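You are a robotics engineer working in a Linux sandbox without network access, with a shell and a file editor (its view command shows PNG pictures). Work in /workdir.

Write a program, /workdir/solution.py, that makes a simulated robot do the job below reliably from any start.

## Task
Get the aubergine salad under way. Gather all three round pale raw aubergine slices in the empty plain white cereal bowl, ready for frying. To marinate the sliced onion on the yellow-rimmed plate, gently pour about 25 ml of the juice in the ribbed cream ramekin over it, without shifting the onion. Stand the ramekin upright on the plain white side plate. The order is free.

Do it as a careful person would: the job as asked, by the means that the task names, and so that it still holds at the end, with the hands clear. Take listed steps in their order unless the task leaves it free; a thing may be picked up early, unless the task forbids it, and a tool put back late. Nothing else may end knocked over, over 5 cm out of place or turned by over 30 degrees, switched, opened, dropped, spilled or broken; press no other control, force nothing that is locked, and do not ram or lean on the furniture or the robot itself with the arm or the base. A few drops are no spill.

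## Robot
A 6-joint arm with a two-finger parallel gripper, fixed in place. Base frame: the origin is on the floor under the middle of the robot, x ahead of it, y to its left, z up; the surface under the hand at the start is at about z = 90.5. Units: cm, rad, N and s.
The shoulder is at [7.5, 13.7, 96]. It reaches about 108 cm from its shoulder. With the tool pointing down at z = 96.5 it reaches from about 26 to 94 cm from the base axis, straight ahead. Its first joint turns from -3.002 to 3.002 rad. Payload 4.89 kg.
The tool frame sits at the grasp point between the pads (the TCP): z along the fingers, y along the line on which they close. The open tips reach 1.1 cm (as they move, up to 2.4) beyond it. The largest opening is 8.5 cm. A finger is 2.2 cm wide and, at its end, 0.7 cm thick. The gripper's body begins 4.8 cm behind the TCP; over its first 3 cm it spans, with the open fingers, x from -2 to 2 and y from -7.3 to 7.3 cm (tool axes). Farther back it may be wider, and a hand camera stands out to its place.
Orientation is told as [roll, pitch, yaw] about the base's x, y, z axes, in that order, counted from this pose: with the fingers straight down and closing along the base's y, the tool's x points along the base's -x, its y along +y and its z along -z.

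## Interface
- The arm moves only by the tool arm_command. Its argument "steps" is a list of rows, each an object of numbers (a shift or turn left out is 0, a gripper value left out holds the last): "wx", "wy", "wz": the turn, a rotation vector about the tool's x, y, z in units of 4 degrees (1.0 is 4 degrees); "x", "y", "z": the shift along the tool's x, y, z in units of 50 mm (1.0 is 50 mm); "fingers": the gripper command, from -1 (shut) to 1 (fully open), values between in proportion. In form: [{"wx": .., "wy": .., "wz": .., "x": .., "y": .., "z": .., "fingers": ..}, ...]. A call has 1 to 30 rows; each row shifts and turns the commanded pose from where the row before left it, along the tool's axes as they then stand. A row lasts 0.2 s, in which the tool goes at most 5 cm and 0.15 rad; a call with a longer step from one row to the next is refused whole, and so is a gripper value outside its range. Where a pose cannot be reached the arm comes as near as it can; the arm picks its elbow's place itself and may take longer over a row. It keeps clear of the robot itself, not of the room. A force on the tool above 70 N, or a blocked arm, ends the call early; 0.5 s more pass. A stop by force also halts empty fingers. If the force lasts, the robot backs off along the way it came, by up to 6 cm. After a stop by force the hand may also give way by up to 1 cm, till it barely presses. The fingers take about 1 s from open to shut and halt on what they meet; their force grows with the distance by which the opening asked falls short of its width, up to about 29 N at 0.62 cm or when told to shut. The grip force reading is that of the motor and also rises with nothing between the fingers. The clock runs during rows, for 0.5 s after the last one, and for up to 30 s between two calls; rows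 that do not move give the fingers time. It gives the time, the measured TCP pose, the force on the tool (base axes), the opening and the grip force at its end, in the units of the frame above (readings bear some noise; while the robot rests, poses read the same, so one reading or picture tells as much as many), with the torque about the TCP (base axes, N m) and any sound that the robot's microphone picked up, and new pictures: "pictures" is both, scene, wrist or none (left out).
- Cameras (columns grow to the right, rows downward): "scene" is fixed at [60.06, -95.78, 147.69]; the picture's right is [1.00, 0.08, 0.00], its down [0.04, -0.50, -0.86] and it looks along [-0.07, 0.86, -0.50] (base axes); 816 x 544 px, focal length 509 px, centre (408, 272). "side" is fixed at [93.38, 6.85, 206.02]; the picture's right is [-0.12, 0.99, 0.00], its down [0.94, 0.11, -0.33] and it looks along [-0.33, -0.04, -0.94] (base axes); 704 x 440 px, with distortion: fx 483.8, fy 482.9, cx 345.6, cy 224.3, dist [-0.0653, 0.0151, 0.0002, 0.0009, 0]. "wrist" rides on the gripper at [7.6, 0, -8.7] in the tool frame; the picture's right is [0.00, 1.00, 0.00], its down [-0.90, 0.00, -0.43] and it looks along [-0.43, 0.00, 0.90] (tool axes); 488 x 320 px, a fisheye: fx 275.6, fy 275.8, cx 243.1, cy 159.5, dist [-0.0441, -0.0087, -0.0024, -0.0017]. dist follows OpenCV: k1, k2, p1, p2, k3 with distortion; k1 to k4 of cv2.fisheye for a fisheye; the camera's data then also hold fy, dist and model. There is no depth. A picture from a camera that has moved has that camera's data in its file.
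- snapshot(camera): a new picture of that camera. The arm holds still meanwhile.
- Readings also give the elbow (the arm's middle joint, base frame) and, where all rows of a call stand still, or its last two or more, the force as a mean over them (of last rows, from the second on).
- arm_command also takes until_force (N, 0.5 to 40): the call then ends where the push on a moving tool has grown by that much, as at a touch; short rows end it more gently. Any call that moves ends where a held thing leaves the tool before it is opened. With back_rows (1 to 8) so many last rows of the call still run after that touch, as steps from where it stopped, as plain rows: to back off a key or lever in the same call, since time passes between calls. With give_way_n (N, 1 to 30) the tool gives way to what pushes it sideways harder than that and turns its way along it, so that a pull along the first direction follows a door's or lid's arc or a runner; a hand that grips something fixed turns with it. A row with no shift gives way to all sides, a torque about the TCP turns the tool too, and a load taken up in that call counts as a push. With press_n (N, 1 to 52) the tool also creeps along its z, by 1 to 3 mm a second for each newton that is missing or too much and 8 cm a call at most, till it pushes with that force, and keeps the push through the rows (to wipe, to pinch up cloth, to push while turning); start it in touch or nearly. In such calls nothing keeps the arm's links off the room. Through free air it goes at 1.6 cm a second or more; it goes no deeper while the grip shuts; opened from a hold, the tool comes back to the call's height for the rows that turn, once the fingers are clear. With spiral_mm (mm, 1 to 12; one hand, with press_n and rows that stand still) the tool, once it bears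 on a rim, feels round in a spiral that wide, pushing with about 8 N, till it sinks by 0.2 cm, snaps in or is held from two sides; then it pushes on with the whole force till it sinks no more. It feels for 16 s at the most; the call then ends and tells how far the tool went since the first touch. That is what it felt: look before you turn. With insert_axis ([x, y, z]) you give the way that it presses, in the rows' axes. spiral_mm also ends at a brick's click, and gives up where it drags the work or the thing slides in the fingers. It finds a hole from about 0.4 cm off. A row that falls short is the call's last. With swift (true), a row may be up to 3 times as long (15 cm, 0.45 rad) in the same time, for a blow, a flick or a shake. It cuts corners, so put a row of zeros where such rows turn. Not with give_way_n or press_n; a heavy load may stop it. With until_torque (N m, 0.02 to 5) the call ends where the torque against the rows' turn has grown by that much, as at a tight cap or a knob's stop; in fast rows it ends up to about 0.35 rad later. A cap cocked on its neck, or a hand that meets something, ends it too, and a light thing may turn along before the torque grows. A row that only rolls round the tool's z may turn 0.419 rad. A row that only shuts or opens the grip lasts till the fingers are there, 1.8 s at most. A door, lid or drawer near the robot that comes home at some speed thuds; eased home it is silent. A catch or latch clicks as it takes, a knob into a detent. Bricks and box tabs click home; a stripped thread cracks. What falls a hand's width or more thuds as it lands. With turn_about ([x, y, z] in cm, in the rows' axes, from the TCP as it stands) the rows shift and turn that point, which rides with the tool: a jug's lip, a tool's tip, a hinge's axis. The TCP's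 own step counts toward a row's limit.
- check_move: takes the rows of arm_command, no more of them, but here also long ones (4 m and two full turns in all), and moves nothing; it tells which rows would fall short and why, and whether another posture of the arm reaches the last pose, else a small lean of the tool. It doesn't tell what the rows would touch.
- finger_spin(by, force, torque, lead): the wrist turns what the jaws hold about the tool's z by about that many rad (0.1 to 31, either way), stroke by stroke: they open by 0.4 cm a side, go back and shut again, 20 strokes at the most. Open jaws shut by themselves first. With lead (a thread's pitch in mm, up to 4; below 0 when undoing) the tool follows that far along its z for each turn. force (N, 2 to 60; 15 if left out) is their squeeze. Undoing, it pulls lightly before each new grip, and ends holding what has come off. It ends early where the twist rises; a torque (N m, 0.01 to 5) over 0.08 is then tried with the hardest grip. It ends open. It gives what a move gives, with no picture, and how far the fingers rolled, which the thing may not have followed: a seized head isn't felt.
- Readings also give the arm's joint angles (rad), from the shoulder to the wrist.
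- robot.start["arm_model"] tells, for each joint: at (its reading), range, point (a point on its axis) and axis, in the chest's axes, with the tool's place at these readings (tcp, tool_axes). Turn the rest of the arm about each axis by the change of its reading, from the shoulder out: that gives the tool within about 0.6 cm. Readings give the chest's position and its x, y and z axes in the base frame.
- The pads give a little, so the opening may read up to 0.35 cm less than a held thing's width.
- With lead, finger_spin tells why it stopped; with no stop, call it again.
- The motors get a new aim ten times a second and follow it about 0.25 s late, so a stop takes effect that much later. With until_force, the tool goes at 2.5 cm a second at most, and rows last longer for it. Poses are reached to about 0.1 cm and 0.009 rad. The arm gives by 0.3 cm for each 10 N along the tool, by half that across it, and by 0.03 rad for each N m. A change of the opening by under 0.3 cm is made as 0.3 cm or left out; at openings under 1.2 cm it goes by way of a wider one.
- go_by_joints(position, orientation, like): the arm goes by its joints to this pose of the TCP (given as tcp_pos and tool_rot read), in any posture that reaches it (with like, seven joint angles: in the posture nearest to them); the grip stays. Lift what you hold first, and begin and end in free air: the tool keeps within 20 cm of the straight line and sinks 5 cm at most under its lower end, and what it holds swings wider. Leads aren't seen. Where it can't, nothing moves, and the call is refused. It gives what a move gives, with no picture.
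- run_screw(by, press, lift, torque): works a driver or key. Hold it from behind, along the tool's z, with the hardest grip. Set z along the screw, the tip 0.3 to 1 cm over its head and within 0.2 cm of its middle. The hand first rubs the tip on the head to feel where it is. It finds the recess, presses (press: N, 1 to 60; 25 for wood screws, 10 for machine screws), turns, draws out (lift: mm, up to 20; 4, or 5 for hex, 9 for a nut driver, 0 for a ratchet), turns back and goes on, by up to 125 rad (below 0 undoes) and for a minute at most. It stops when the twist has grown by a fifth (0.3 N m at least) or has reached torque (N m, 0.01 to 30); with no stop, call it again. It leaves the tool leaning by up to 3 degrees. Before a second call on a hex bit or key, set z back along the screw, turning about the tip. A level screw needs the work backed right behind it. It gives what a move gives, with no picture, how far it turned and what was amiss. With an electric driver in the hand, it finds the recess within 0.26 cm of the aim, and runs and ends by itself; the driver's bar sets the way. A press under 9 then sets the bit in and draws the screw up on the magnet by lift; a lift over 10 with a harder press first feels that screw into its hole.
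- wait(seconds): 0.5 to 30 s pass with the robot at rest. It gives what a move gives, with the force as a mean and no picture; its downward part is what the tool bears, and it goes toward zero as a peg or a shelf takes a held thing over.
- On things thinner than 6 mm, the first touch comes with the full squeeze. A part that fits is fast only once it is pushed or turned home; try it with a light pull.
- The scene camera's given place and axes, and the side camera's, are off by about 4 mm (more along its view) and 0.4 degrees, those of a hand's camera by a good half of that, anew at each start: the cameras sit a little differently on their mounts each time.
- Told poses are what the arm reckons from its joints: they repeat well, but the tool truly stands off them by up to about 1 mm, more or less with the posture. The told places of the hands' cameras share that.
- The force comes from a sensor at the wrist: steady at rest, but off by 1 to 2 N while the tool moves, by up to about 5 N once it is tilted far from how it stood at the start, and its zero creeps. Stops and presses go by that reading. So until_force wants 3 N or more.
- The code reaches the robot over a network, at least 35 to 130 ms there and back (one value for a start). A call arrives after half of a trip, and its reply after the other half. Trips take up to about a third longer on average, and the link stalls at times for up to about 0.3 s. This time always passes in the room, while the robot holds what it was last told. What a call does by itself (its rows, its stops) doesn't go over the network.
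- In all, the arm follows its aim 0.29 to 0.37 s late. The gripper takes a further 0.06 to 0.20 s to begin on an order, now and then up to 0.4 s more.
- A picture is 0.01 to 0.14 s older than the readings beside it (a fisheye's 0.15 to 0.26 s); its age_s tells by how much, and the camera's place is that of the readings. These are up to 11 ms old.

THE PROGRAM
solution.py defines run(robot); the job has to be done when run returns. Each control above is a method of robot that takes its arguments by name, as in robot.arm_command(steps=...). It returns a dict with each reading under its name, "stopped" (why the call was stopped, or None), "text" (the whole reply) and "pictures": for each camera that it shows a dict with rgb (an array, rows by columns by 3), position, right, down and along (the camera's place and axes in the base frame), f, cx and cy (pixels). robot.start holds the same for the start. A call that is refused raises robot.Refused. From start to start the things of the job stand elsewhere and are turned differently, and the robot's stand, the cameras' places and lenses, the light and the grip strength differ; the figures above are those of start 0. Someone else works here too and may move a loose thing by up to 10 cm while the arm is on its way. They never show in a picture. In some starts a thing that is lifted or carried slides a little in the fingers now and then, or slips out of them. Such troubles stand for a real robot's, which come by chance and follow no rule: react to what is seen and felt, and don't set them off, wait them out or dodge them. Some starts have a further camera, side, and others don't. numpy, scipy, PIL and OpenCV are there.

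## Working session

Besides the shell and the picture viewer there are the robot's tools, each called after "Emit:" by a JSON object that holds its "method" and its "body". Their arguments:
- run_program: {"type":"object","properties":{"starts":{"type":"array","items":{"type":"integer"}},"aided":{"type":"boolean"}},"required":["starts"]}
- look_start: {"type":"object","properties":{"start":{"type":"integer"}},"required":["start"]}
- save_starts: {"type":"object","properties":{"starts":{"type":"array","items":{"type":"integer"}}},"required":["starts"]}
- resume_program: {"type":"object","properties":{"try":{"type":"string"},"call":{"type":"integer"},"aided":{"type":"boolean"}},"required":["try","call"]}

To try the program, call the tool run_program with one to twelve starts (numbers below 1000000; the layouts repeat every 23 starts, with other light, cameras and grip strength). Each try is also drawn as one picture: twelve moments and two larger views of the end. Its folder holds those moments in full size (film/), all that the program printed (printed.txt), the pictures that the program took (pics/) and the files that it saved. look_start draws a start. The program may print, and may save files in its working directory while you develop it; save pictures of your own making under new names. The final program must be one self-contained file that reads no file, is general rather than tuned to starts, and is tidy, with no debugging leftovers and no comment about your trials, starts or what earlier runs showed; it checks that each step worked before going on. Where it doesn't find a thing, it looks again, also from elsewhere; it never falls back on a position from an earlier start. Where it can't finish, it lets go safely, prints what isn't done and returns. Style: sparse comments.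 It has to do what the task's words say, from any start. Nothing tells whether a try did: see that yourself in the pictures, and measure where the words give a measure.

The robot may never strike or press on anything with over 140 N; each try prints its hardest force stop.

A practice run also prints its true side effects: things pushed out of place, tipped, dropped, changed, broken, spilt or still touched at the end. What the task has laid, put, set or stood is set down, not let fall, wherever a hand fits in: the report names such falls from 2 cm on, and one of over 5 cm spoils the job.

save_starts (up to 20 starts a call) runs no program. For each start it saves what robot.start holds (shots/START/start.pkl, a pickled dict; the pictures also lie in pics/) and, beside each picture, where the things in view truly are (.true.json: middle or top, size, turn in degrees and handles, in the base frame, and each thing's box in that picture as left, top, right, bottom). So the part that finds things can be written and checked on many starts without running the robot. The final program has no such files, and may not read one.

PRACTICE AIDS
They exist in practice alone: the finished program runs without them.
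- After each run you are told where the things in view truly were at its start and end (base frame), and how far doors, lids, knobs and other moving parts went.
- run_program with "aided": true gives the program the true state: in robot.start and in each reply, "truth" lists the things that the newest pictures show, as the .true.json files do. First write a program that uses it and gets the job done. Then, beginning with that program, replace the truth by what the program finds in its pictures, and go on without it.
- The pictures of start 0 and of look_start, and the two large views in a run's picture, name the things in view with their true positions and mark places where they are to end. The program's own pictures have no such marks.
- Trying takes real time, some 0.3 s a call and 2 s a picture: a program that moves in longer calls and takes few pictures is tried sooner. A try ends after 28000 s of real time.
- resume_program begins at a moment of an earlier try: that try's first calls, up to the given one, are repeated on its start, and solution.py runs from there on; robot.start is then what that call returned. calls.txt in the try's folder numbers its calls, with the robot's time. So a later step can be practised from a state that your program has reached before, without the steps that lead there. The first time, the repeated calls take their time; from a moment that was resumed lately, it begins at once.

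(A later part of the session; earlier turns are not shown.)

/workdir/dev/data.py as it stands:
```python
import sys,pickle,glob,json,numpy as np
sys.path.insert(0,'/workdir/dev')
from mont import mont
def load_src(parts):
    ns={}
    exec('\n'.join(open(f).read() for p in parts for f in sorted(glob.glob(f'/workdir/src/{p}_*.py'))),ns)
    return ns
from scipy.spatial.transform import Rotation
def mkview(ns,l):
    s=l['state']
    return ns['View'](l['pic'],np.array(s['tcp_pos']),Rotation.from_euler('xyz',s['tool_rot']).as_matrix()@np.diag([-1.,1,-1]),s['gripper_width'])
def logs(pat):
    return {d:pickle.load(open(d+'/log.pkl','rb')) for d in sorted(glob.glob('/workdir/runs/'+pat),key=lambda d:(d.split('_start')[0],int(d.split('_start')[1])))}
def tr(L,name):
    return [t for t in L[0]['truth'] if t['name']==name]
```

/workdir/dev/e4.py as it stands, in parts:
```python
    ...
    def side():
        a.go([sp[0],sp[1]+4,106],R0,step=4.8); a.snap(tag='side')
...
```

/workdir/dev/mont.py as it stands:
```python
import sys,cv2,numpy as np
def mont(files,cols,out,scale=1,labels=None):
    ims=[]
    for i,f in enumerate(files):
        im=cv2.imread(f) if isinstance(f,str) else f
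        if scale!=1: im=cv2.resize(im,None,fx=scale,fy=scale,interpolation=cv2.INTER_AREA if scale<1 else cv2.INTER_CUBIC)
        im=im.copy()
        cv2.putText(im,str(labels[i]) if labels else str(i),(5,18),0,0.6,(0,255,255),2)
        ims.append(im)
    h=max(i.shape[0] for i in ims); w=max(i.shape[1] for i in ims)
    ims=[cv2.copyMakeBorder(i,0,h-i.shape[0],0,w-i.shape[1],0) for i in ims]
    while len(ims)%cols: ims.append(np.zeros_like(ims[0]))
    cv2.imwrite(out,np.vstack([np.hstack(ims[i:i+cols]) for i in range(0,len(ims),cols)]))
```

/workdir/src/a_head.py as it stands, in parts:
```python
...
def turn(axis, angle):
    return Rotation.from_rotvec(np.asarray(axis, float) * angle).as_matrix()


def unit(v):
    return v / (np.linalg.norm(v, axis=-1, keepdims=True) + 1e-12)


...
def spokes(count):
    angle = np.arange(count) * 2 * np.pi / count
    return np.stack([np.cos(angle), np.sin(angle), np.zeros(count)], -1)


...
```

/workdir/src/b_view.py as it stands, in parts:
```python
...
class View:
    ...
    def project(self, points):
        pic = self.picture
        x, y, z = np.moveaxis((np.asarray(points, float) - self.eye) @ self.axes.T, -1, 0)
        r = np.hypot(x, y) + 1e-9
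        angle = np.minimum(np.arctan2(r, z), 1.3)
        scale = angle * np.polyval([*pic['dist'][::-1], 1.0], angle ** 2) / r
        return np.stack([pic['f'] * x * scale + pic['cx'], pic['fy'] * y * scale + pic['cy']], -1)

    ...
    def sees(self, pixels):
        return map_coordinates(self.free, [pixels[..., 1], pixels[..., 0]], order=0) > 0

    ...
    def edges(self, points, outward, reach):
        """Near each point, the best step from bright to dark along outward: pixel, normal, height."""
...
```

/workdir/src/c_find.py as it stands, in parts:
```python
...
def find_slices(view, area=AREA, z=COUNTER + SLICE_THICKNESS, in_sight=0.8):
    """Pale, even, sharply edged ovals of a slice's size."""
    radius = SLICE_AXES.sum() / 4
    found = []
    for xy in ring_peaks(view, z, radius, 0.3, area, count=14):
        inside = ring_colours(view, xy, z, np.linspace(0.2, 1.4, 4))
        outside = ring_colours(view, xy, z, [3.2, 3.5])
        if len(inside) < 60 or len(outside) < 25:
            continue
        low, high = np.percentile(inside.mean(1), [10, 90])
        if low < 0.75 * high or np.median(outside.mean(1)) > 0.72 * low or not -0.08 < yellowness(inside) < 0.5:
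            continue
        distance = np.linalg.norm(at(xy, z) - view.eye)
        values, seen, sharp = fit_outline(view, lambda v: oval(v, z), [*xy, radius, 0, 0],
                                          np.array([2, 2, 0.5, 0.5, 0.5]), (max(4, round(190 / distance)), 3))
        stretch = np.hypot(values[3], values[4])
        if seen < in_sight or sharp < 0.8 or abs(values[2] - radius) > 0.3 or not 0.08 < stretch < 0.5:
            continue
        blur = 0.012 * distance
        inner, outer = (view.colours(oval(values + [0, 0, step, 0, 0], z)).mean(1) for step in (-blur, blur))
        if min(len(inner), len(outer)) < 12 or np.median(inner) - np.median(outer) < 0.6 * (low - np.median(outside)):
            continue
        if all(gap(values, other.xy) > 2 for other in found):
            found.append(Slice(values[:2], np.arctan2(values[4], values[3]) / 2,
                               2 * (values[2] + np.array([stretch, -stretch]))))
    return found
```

```bash
cd /workdir; python3 - <<'E'
s=open('src/c_find.py').read()
s=s.replace("np.median(outside.mean(1)) > 0.72 * low or","np.median(outside.mean(1)) > 0.58 * low or")
s=s.replace("abs(values[2] - radius) > 0.3 or not 0.08 < stretch < 0.5","abs(values[2] - radius) > 0.22 or not 0.1 < stretch < 0.4")
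open('src/c_find.py','w').write(s)
E
cat > src/d_cup.py <<'E'


# ---------------------------------------------------------------- the ramekin and its juice

class Cup:
    """The ramekin as a body of revolution: top is the middle of its mouth, axis points up out of it.

    depth is how far below the mouth the juice's level plane crosses the axis.
    """
    RIM, BEAD = 4.27, 0.2
    FOOT, FOOT_DEPTH, FOOT_ROUND = 3.8, 4.3, 0.3
    BORE, TAPER = 4.0, 0.1
    FLOOR = 4.0

    def __init__(self, top, axis=UP, depth=2.4):
        self.top, self.axis, self.depth = np.array(top, float), unit(np.array(axis, float)), depth

    def radials(self, count):
        first = unit(np.cross([0.0, 1.0, 0.0], self.axis))
        return spokes(count)[:, :2] @ np.array([first, np.cross(self.axis, first)])

    def hull(self):
        out = self.radials(24)
        return np.concatenate([self.top + (self.RIM + self.BEAD) * out,
                               self.top - DISHES['ramekin'].height * self.axis + 4.15 * out])

    def _outline(self, eye, out, radius, depth, rounding, side):
        """Where the line of sight grazes a rounded ring, on its outer (1) or inner (-1) side."""
        core = self.top + radius * out - depth * self.axis
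        sight = core - eye
        normal = side * unit(np.sum(sight * out, 1)[:, None] * self.axis - (sight @ self.axis)[:, None] * out)
        return core + rounding * normal, normal

    def curves(self, eye, count=120):
        """Outer rim, inner rim, foot and shore line: points, tangents, the way to the dark side, visibility."""
        out = self.radials(count)
        level = self.top[2] - self.depth * self.axis[2]
        down = (self.top[2] + self.BORE * out[:, 2] - level) / (self.axis[2] + self.TAPER * out[:, 2])
        shore = self.top + (self.BORE - self.TAPER * down)[:, None] * out - down[:, None] * self.axis
        outer, outer_dark = self._outline(eye, out, self.RIM, self.BEAD, self.BEAD, 1)
        inner, inner_dark = self._outline(eye, out, self.RIM, self.BEAD, self.BEAD, -1)
        foot, foot_dark = self._outline(eye, out, self.FOOT, self.FOOT_DEPTH, self.FOOT_ROUND, 1)
        facing = np.sum(unit(eye - outer) * (out - self.TAPER * self.axis), 1)
        behind = inner + (inner - eye) * ((level - inner[:, 2]) / (inner[:, 2] - eye[2]))[:, None]
        through = shore + (eye - shore) * (down / ((eye - shore) @ self.axis))[:, None]
        return (np.concatenate([outer, inner, foot, shore]), np.tile(np.cross(self.axis, out), (4, 1)),
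                np.concatenate([outer_dark, inner_dark, foot_dark, -out]),
                np.array([facing < -0.04,
                          np.linalg.norm(behind - self.top + self.depth * self.axis, axis=1) < 3.4,
                          facing > 0.12,
                          np.linalg.norm(through - self.top, axis=1) < 3.7]))
E
cat > dev/t6.py <<'E'
from data import *
import cv2
np.set_printoptions(linewidth=200,precision=3,suppress=True)
ns=load_src('abcd'); globals().update({k:v for k,v in ns.items() if k[0]!='_'})
views=[]
for d,L in logs('006_*').items():
    c=tr(L,'ramekin')[0]['centre']
    views.append([(mkview(ns,l),c) for l in L if l['tag'] in('level0','pre')])
L=list(logs('003_*').values())[0]; L5=list(logs('005_*').values())[0]
views.append([(mkview(ns,l),[58.5,21.8]) for l in L[1:4]+L5[1:3]])
names=['RIM','BEAD','FOOT','FOOT_DEPTH','BORE']
x=np.r_[[getattr(Cup,n) for n in names],np.full(len(views),2.4),np.zeros(3*sum(map(len,views)))]
def cups(x):
    for n,val in zip(names,x): setattr(Cup,n,val)
    k=len(names)+len(views); o=[]
    for g,G in enumerate(views):
        for v,c in G:
            o.append((v,Cup(at(c,95.1)+x[k:k+3],UP,x[len(names)+g]))); k+=3
    return o
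for it,reach in enumerate((10,6,4,3)):
    obs=[]
    for v,c in cups(x):
        P,T,D,ok=c.curves(v.eye)
        f,n,h=v.edges(P,(T,D),reach); good=ok.ravel()&(h>3)
        obs.append((f,n,good))
    def res(x,split=False):
        r=[np.sum((v.project(c.curves(v.eye)[0])-f)*n,1) for (v,c),(f,n,g) in zip(cups(x),obs)]
        if split: return r
        return np.r_[np.concatenate([a[o[2]] for a,o in zip(r,obs)]),x[len(names)+len(views):]/0.3,(x[0]+x[1]-4.49)*300]
    x=least_squares(res,x,loss='cauchy',f_scale=max(0.6,reach/5),max_nfev=8).x
    print(dict(zip(names,x[:5].round(3))),x[5:5+len(views)])
print(x[5+len(views):].reshape(-1,3).T)
r=res(x,True)
print([np.mean([np.median(abs(a.reshape(4,-1)[k][o[2].reshape(4,-1)[k]])) for a,o in zip(r,obs) if o[2].reshape(4,-1)[k].any()]) for k in range(4)])
ims=[]
for j in (1,5,7,15,26,28):
    v,c=cups(x)[j]; P,T,D,ok=c.curves(v.eye); uv=v.project(P); m=np.int32(v.project(c.top))-110; m=np.clip(m,0,[268,100])
    im=cv2.resize(v.picture['rgb'][m[1]:m[1]+220,m[0]:m[0]+220,::-1],None,fx=2.5,fy=2.5,interpolation=cv2.INTER_CUBIC)
    for p in uv[obs[j][2]]: cv2.circle(im,tuple(np.int32((p-m+.5)*2.5)),1,(0,0,255),-1)
    ims.append(im)
mont(ims,3,'a.png')
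E
cd dev; time python3 t6.py
```

```text
{'RIM': np.float64(4.317), 'BEAD': np.float64(0.223), 'FOOT': np.float64(4.029), 'FOOT_DEPTH': np.float64(4.389), 'BORE': np.float64(4.096)} [2.384 2.455 2.336 2.347 2.311 2.302 2.382 2.293 2.275 2.544 2.585 2.267 2.442]
{'RIM': np.float64(4.303), 'BEAD': np.float64(0.221), 'FOOT': np.float64(3.996), 'FOOT_DEPTH': np.float64(4.451), 'BORE': np.float64(4.081)} [2.382 2.438 2.329 2.288 2.305 2.274 2.385 2.308 2.268 2.539 2.529 2.288 2.426]
{'RIM': np.float64(4.314), 'BEAD': np.float64(0.222), 'FOOT': np.float64(4.005), 'FOOT_DEPTH': np.float64(4.467), 'BORE': np.float64(4.091)} [2.387 2.444 2.335 2.294 2.311 2.28  2.394 2.314 2.274 2.544 2.537 2.291 2.433]
{'RIM': np.float64(4.318), 'BEAD': np.float64(0.222), 'FOOT': np.float64(4.009), 'FOOT_DEPTH': np.float64(4.469), 'BORE': np.float64(4.095)} [2.391 2.447 2.337 2.297 2.313 2.282 2.399 2.317 2.276 2.546 2.54  2.293 2.437]
[[-0.085 -0.121  0.317  0.284  0.149  0.223  0.172  0.225 -0.338 -0.285  0.044  0.081 -0.168 -0.201 -0.034 -0.022  0.118  0.118 -0.043 -0.033  0.232  0.331 -0.164 -0.162 -0.015 -0.008  0.006 -0.006
   0.035]
 [-0.032  0.095 -0.087 -0.091 -0.12  -0.098 -0.223 -0.193 -0.015  0.124 -0.393 -0.384 -0.123 -0.171 -0.047 -0.034 -0.27  -0.271 -0.202 -0.144  0.15   0.235  0.171  0.195 -0.011 -0.045  0.01   0.003
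  -0.054]
 [ 0.088  0.072 -0.193 -0.115  0.417  0.386 -0.47  -0.471 -0.122 -0.167  0.045  0.069  0.153  0.137  0.416  0.493  0.309  0.334 -0.141 -0.084 -0.461 -0.531  0.38   0.346  0.051  0.058  0.051  0.062
   0.099]]
[np.float64(0.20552873554500603), np.float64(0.3096483106741961), np.float64(0.11164949343422502), np.float64(0.22943294107946974)]
real	0m47.649s
user	0m52.626s
sys	0m0.342s
```

View /workdir/dev/a.png

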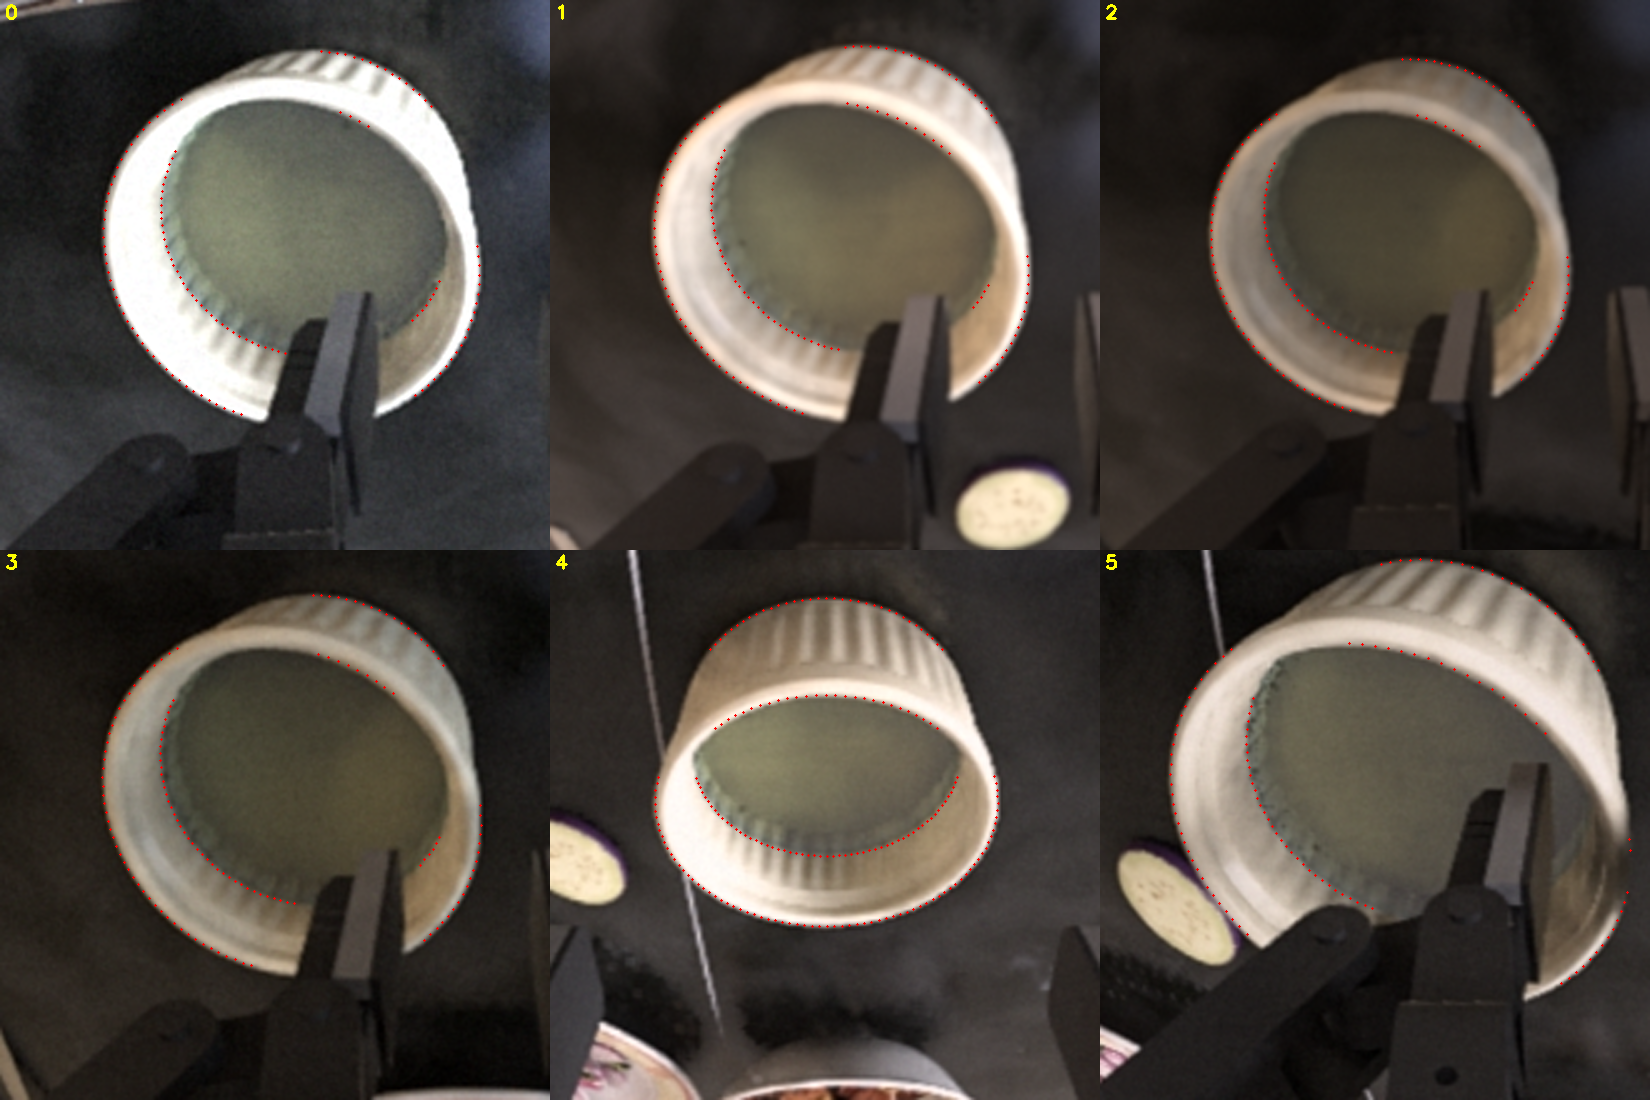

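```bash
cd /workdir; python3 - <<'E'
s=open('src/d_cup.py').read()
s=s.replace("4.27, 0.2\n","4.31, 0.22\n").replace("3.8, 4.3, 0.3","4.0, 4.46, 0.3").replace("BORE, TAPER = 4.0, 0.1","BORE, TAPER = 4.09, 0.1").replace("< 3.4,","< 3.6,").replace("axis=1) < 3.7]))","axis=1) < 3.85]))")
s+='''

def fit_cup(view, guess, shift, lean, reaches=(10, 5, 3), sink=1.0):
    """Fits place, lean and juice level; gives the cup and, for each curve, the share found on an edge."""
    across = guess.radials(4)[:2]
    slack = np.array([shift, shift, shift, lean, lean, sink])

    def cup(v):
        return Cup(guess.top + v[:3], guess.axis + v[3:5] @ across, guess.depth + v[5])

    values = np.zeros(6)
    for reach in reaches:
        points, tangent, dark, visible = cup(values).curves(view.eye)
        found, normal, height = view.edges(points, (tangent, dark), reach)
        visible = visible.ravel() & view.sees(view.project(points))
        weight = np.clip((height - 2) / 6, 0, 1) * visible

        def misfit(v):
            return np.sum((view.project(cup(v).curves(view.eye)[0]) - found) * normal, 1)

        values = least_squares(lambda v: np.r_[misfit(v) * weight, v / slack], values, loss='cauchy',
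                               f_scale=max(0.5, reach / 5), x_scale=[1, 1, 1, 0.2, 0.2, 1], max_nfev=15).x
    hits = ((abs(misfit(values)) < 1.2) & (weight > 0)).reshape(4, -1).sum(1)
    return cup(values), hits / np.maximum(visible.reshape(4, -1).sum(1), 8)
'''
open('src/d_cup.py','w').write(s)
E
cat > dev/t7.py <<'E'
from data import *
import cv2,time
np.set_printoptions(linewidth=200,precision=3,suppress=True)
ns=load_src('abcd'); globals().update({k:v for k,v in ns.items() if k[0]!='_'})
L=list(logs('005_*').values())[0]
top=np.array([0,-4.15,0.6]); ax=np.array([0,0,-1.]); dep=2.4
for i,l in enumerate(L):
    if l['cam']!='wrist' or i>29: continue
    v=mkview(ns,l); t=[t for t in l['truth'] if t['name']=='ramekin'][0]
    t0=time.time()
    if i<3 or i>27:
        c,q=fit_cup(v,Cup(at(t['centre'],t['foot_top_z'][1]),UP,dep),0.3,0.001)
    else:
        if l['tag'][:4] in('tilt',): continue
        c,q=fit_cup(v,Cup(v.tcp+v.rot@top,v.rot@ax,dep),0.3,0.05,reaches=(10,5,3))
        if l['tag'][:4]!='held': top=v.rot.T@(c.top-v.tcp); ax=v.rot.T@c.axis
    if l['tag'][:4]!='held': dep=c.depth
    print(f"{i:2d} {l['tag']:9s} depth {c.depth:.3f} tilt {np.degrees(np.arccos(c.axis[2])):.2f} true {t['tilt']}",'rel',v.rot.T@(c.top-v.tcp),np.degrees(v.rot.T@c.axis)[:2],'cerr',c.top-2.3*c.axis-t['centre'],q,round(time.time()-t0,2))
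E
cd dev; python3 t7.py
```

```text
 0 level0    depth 2.429 tilt 0.01 true 0 rel [ 0.706 -0.055  5.695] [0.001 0.009] cerr [-0.006 -0.036  0.045] [0.989 0.    0.    0.987] 0.1
 1 above     depth 2.429 tilt 0.01 true 0 rel [ 0.079 -4.105  4.575] [-0.226 -0.272] cerr [-0.02   0.012  0.085] [0.984 0.9   1.    0.943] 0.1
 2 down      depth 2.432 tilt 0.02 true 0 rel [-0.03  -4.204  0.38 ] [-0.114  0.304] cerr [ 0.021 -0.043  0.119] [0.923 0.682 1.    0.95 ] 0.13
 3 grip      depth 2.424 tilt 0.63 true 1 rel [ 0.013 -4.086  0.554] [-0.639  0.026] cerr [-0.039  0.013  0.055] [0.947 1.    1.    0.9  ] 0.08
 4 lift      depth 2.442 tilt 2.48 true 4 rel [ 0.007 -4.095  0.654] [-0.732 -1.87 ] cerr [ 0.029 -0.013  0.142] [0.711 1.    1.    0.864] 0.09
 5 over      depth 2.289 tilt 2.08 true 4 rel [-0.056 -4.122  0.909] [-1.067 -2.075] cerr [ 0.082 -0.012 -0.151] [0.816 1.    1.    0.911] 0.06
 7 held24    depth 2.140 tilt 25.49 true 28 rel [-0.022 -4.024  0.841] [-0.797 -1.295] cerr [ 0.057 -0.017 -0.021] [0.421 0.895 1.    0.304] 0.18
 8 after24   depth 2.303 tilt 2.21 true 4 rel [-0.059 -4.135  0.911] [-0.994 -2.242] cerr [ 0.042 -0.054 -0.107] [0.842 1.    1.    0.837] 0.12
10 held28    depth 2.028 tilt 29.37 true 32 rel [ 0.027 -4.038  0.731] [-0.218 -1.351] cerr [-0.    -0.024  0.054] [0.368 0.944 0.962 0.375] 0.18
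11 after28   depth 2.318 tilt 2.50 true 4 rel [-0.053 -4.13   0.93 ] [-0.913 -2.257] cerr [ 0.05  -0.083 -0.156] [0.816 1.    1.    0.886] 0.1
13 held32    depth 2.242 tilt 32.82 true 35 rel [ 0.037 -3.998  0.698] [-0.58  -1.123] cerr [ 0.021 -0.049  0.163] [0.553 0.895 0.76  0.125] 0.17
14 after32   depth 2.451 tilt 2.34 true 4 rel [-0.055 -4.124  0.909] [-1.046 -1.981] cerr [ 0.059 -0.011 -0.103] [0.789 1.    1.    0.977] 0.08
17 held36    depth 2.451 tilt 36.74 true 40 rel [ 0.099 -3.96   0.457] [-0.223 -0.761] cerr [-0.117 -0.18   0.331] [0.324 1.    0.88  0.   ] 0.1
18 after36   depth 2.670 tilt 2.33 true 4 rel [-0.059 -4.127  0.906] [-1.092 -1.829] cerr [ 0.065 -0.011 -0.11 ] [0.816 1.    1.    0.955] 0.06
21 held40    depth 2.818 tilt 40.95 true 43 rel [ 0.057 -3.996  0.565] [-0.384 -1.246] cerr [-0.015 -0.126  0.236] [0.556 0.778 0.84  0.125] 0.11
22 after40   depth 2.806 tilt 2.18 true 4 rel [-0.09  -4.138  0.92 ] [-1.135 -1.815] cerr [ 0.02  -0.069 -0.086] [0.658 1.    1.    0.956] 0.07
24 held44    depth 3.796 tilt 45.70 true 48 rel [ 0.098 -4.045  0.543] [ 0.091 -1.585] cerr [-0.057 -0.17   0.218] [0.486 0.647 0.84  0.062] 0.13
25 after44   depth 3.036 tilt 1.82 true 4 rel [-0.056 -4.105  0.894] [-1.127 -1.815] cerr [-0.016 -0.095 -0.076] [0.676 1.    1.    0.86 ] 0.09
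26 overplate depth 3.189 tilt 1.83 true 4 rel [-0.036 -4.067  0.709] [-0.863 -1.421] cerr [ 0.038 -0.07   0.102] [0.553 1.    1.    0.909] 0.09
27 set       depth 3.008 tilt 1.50 true 3 rel [-0.091 -4.137  0.878] [-1.341 -1.056] cerr [ 0.008 -0.101 -0.089] [0.789 1.    1.    1.   ] 0.08
28 off       depth 3.020 tilt 0.01 true 0 rel [ 0.038 -4.072  6.928] [-0.291  0.298] cerr [-0.042 -0.068  0.001] [0.971 1.    1.    0.983] 0.07
29 level1    depth 3.099 tilt 0.01 true 0 rel [0.57  0.206 6.087] [-0.177  0.124] cerr [-0.002 -0.13  -0.058] [0.886 1.    0.    0.692] 0.1
```

```bash
cd /workdir/dev; cat >> data.py <<'E'
import cv2
def overlay(v,c,sc=2.5,size=220):
    P,T,D,ok=c.curves(v.eye); uv=v.project(P); m=np.int32(v.project(c.top-c.axis))-size//2; m=np.clip(m,0,[488-size,320-size])
    im=cv2.resize(v.picture['rgb'][m[1]:m[1]+size,m[0]:m[0]+size,::-1],None,fx=sc,fy=sc,interpolation=cv2.INTER_CUBIC)
    for p in uv[ok.ravel()&v.sees(uv)]: cv2.circle(im,tuple(np.int32((p-m+.5)*sc)),1,(0,0,255),-1)
    return im
E
cat > t8.py <<'E'
from data import *
np.set_printoptions(linewidth=200,precision=3,suppress=True)
ns=load_src('abcd'); globals().update({k:v for k,v in ns.items() if k[0]!='_'})
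L=list(logs('005_*').values())[0]
ims=[]
for i in (0,1,2,3,4,5,26):
    l=L[i]; v=mkview(ns,l); t=[t for t in l['truth'] if t['name']=='ramekin'][0]
    for a in (0,4):
        ax=turn([1,0,0],np.radians(a))@UP
        c,q=fit_cup(v,Cup(t['centre']+2.3*ax,ax,2.4 if i<20 else 3.1),0.3,0.2,reaches=(6,4,3))
        print(i,a,np.degrees(c.axis[:2]),c.depth,c.top-2.3*c.axis-t['centre'],q)
    if i in (4,5,26): ims.append(overlay(v,c))
mont(ims,3,'a.png')
for d,L in logs('006_*').items():
    o=[]
    for l in L[6:8]:
        v=mkview(ns,l); t=tr(L,'ramekin')[0]
        c,q=fit_cup(v,Cup(t['centre']+2.3*UP,UP,2.4),0.3,0.2); o+=[*np.degrees(c.axis[:2]),c.depth]
    print(d[-7:],np.array(o),t['yaw'])
E
python3 t8.py
```

```text
0 0 [-0.2    1.264] 2.425746648111916 [-0.007 -0.047  0.045] [0.989 0.    0.    0.987]
0 4 [-0.287  1.282] 2.424051541876264 [-0.007 -0.047  0.043] [0.989 0.    0.    0.987]
1 0 [0.326 1.082] 2.4190246616524083 [-0.02  -0.003  0.061] [0.984 1.    1.    0.943]
1 4 [0.322 1.07 ] 2.4190734998369283 [-0.02  -0.003  0.061] [0.984 1.    1.    0.943]
2 0 [0.292 0.995] 2.4216337115623383 [ 0.018 -0.044  0.11 ] [0.9   0.952 1.    0.95 ]
2 4 [0.289 0.983] 2.4217713157310885 [ 0.018 -0.045  0.11 ] [0.9   0.952 1.    0.95 ]
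3 0 [0.468 0.435] 2.4245139253822323 [-0.039  0.014  0.056] [0.974 1.    1.    0.9  ]
3 4 [0.463 0.422] 2.424759296301695 [-0.039  0.014  0.056] [0.974 1.    1.    0.9  ]
4 0 [ 0.672 -2.393] 2.440819110938337 [ 0.029 -0.014  0.14 ] [0.711 1.    1.    0.864]
4 4 [ 0.664 -2.419] 2.441236979038353 [ 0.029 -0.014  0.14 ] [0.711 1.    1.    0.864]
5 0 [ 0.97  -1.834] 2.2889851931189678 [ 0.082 -0.012 -0.151] [0.816 1.    1.    0.867]
5 4 [ 0.963 -1.849] 2.288723045100802 [ 0.082 -0.012 -0.151] [0.816 1.    1.    0.889]
26 0 [ 1.143 -1.45 ] 3.1904175923146028 [ 0.038 -0.067  0.107] [0.553 1.    1.    0.909]
26 4 [ 1.141 -1.462] 3.1906085131174917 [ 0.037 -0.067  0.107] [0.553 1.    1.    0.909]
_start1 [-2.418  1.52   2.387  0.05   0.483  2.366] 27.0
_start2 [-1.787 -0.596  2.433 -0.286 -0.395  2.442] -105.0
_start3 [0.819 0.073 2.36  0.628 0.774 2.34 ] 151.0
_start4 [1.585 0.222 2.314 0.879 0.881 2.31 ] -38.0
_start5 [ 1.426 -1.031  2.331  0.631 -0.561  2.35 ] 116.0
_start6 [0.826 1.157 2.301 0.382 0.812 2.282] 2.0
_start7 [-1.492  0.41   2.377 -0.189  0.353  2.392] -151.0
_start8 [-1.052 -0.092  2.31  -0.077 -0.686  2.321] -122.0
_start9 [-1.466  0.521  2.266  0.156 -0.194  2.277] 48.0
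start10 [ 0.125 -1.073  2.555  0.403 -0.042  2.551] -80.0
start11 [-2.445 -0.356  2.544 -0.298 -0.488  2.523] 64.0
start12 [-2.028 -1.113  2.298 -0.323 -0.427  2.28 ] 74.0
```

View /workdir/dev/a.png

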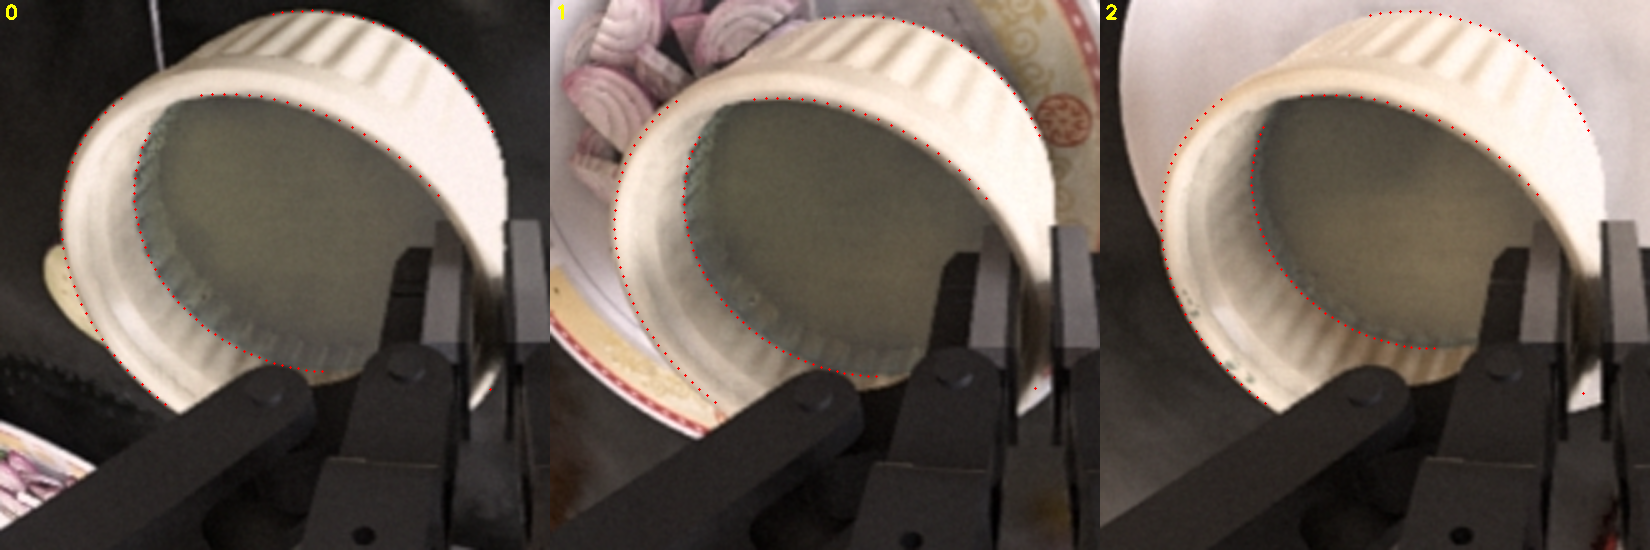

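```bash
cd /workdir/dev; cat > t9.py <<'E'
from data import *
np.set_printoptions(linewidth=200,precision=3,suppress=True)
ns=load_src('abcd'); globals().update({k:v for k,v in ns.items() if k[0]!='_'})
def vol(depth,th,D,B=4.09,T=0.1):
    d=(np.arange(200)+.5)*D/200; r=B-T*d
    x=np.clip((depth-d)/max(np.tan(th),1e-6)/r,-1,1)
    return np.sum(r*r*(np.arccos(x)-x*np.sqrt(1-x*x)))*D/200
from scipy.optimize import brentq
for D in (3.8,4.0,4.2):
  for h in (0,0.15,0.3):
    o=[]
    for t in (31.6,35.5,39.5,43.3,47.6):
        th=np.radians(t); V=vol(4.15*np.tan(th)-h/np.cos(th),th,D)
        o.append(brentq(lambda d:vol(d,0.01,D)-V,0,D))
    print(D,h,np.array(o),'V0',round(vol(2.43,.01,D),1))
print('meas',[2.45,2.585,2.80,2.94,3.17])
L=list(logs('005_*').values())[0]
ims=[]
for i in (7,10,13,17,21,24):
    l=L[i]; v=mkview(ns,l); t=[t for t in l['truth'] if t['name']=='ramekin'][0]
    roll=l['state']['tool_rot'][0]+np.radians(3.5); ax=turn([1,0,0],roll)@UP
    top=v.tcp+v.rot@np.array([0.0,-4.1,0.76])
    ey=turn([1,0,0],roll)@np.array([0,1.,0])
    g=np.arange(-4.5,4.5,0.03); X,Y=np.meshgrid(g,g,indexing='ij')
    P=top-4.0*ax+X[...,None]*np.array([1.,0,0])+Y[...,None]*ey
    im=cv2.remap(v.picture['rgb'],np.float32(v.project(P)),None,cv2.INTER_CUBIC)[...,::-1]
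    im=np.uint8(np.clip(im*1.7,0,255)).copy()
    y=-4.15+4.0/np.tan(roll); cv2.line(im,(int((y+4.5)/.03),0),(int((y+4.5)/.03),60),(0,0,255),1); cv2.circle(im,(150,150),int(3.69/.03),(255,0,0),1)
    ims.append(im)
mont(ims,6,'a.png')
E
python3 t9.py
```

```text
3.8 0 [2.417 2.665 2.876 3.043 3.201] V0 61.5
3.8 0.15 [2.265 2.528 2.753 2.932 3.102] V0 61.5
3.8 0.3 [2.109 2.385 2.624 2.815 2.997] V0 61.5
4.0 0 [2.444 2.718 2.952 3.139 3.317] V0 70.1
4.0 0.15 [2.285 2.572 2.82  3.02  3.211] V0 70.1
4.0 0.3 [2.122 2.422 2.684 2.896 3.099] V0 70.1
4.2 0 [2.463 2.761 3.02  3.228 3.427] V0 78.6
4.2 0.15 [2.297 2.607 2.88  3.101 3.313] V0 78.6
4.2 0.3 [2.129 2.451 2.736 2.969 3.193] V0 78.6
meas [2.45, 2.585, 2.8, 2.94, 3.17]
```

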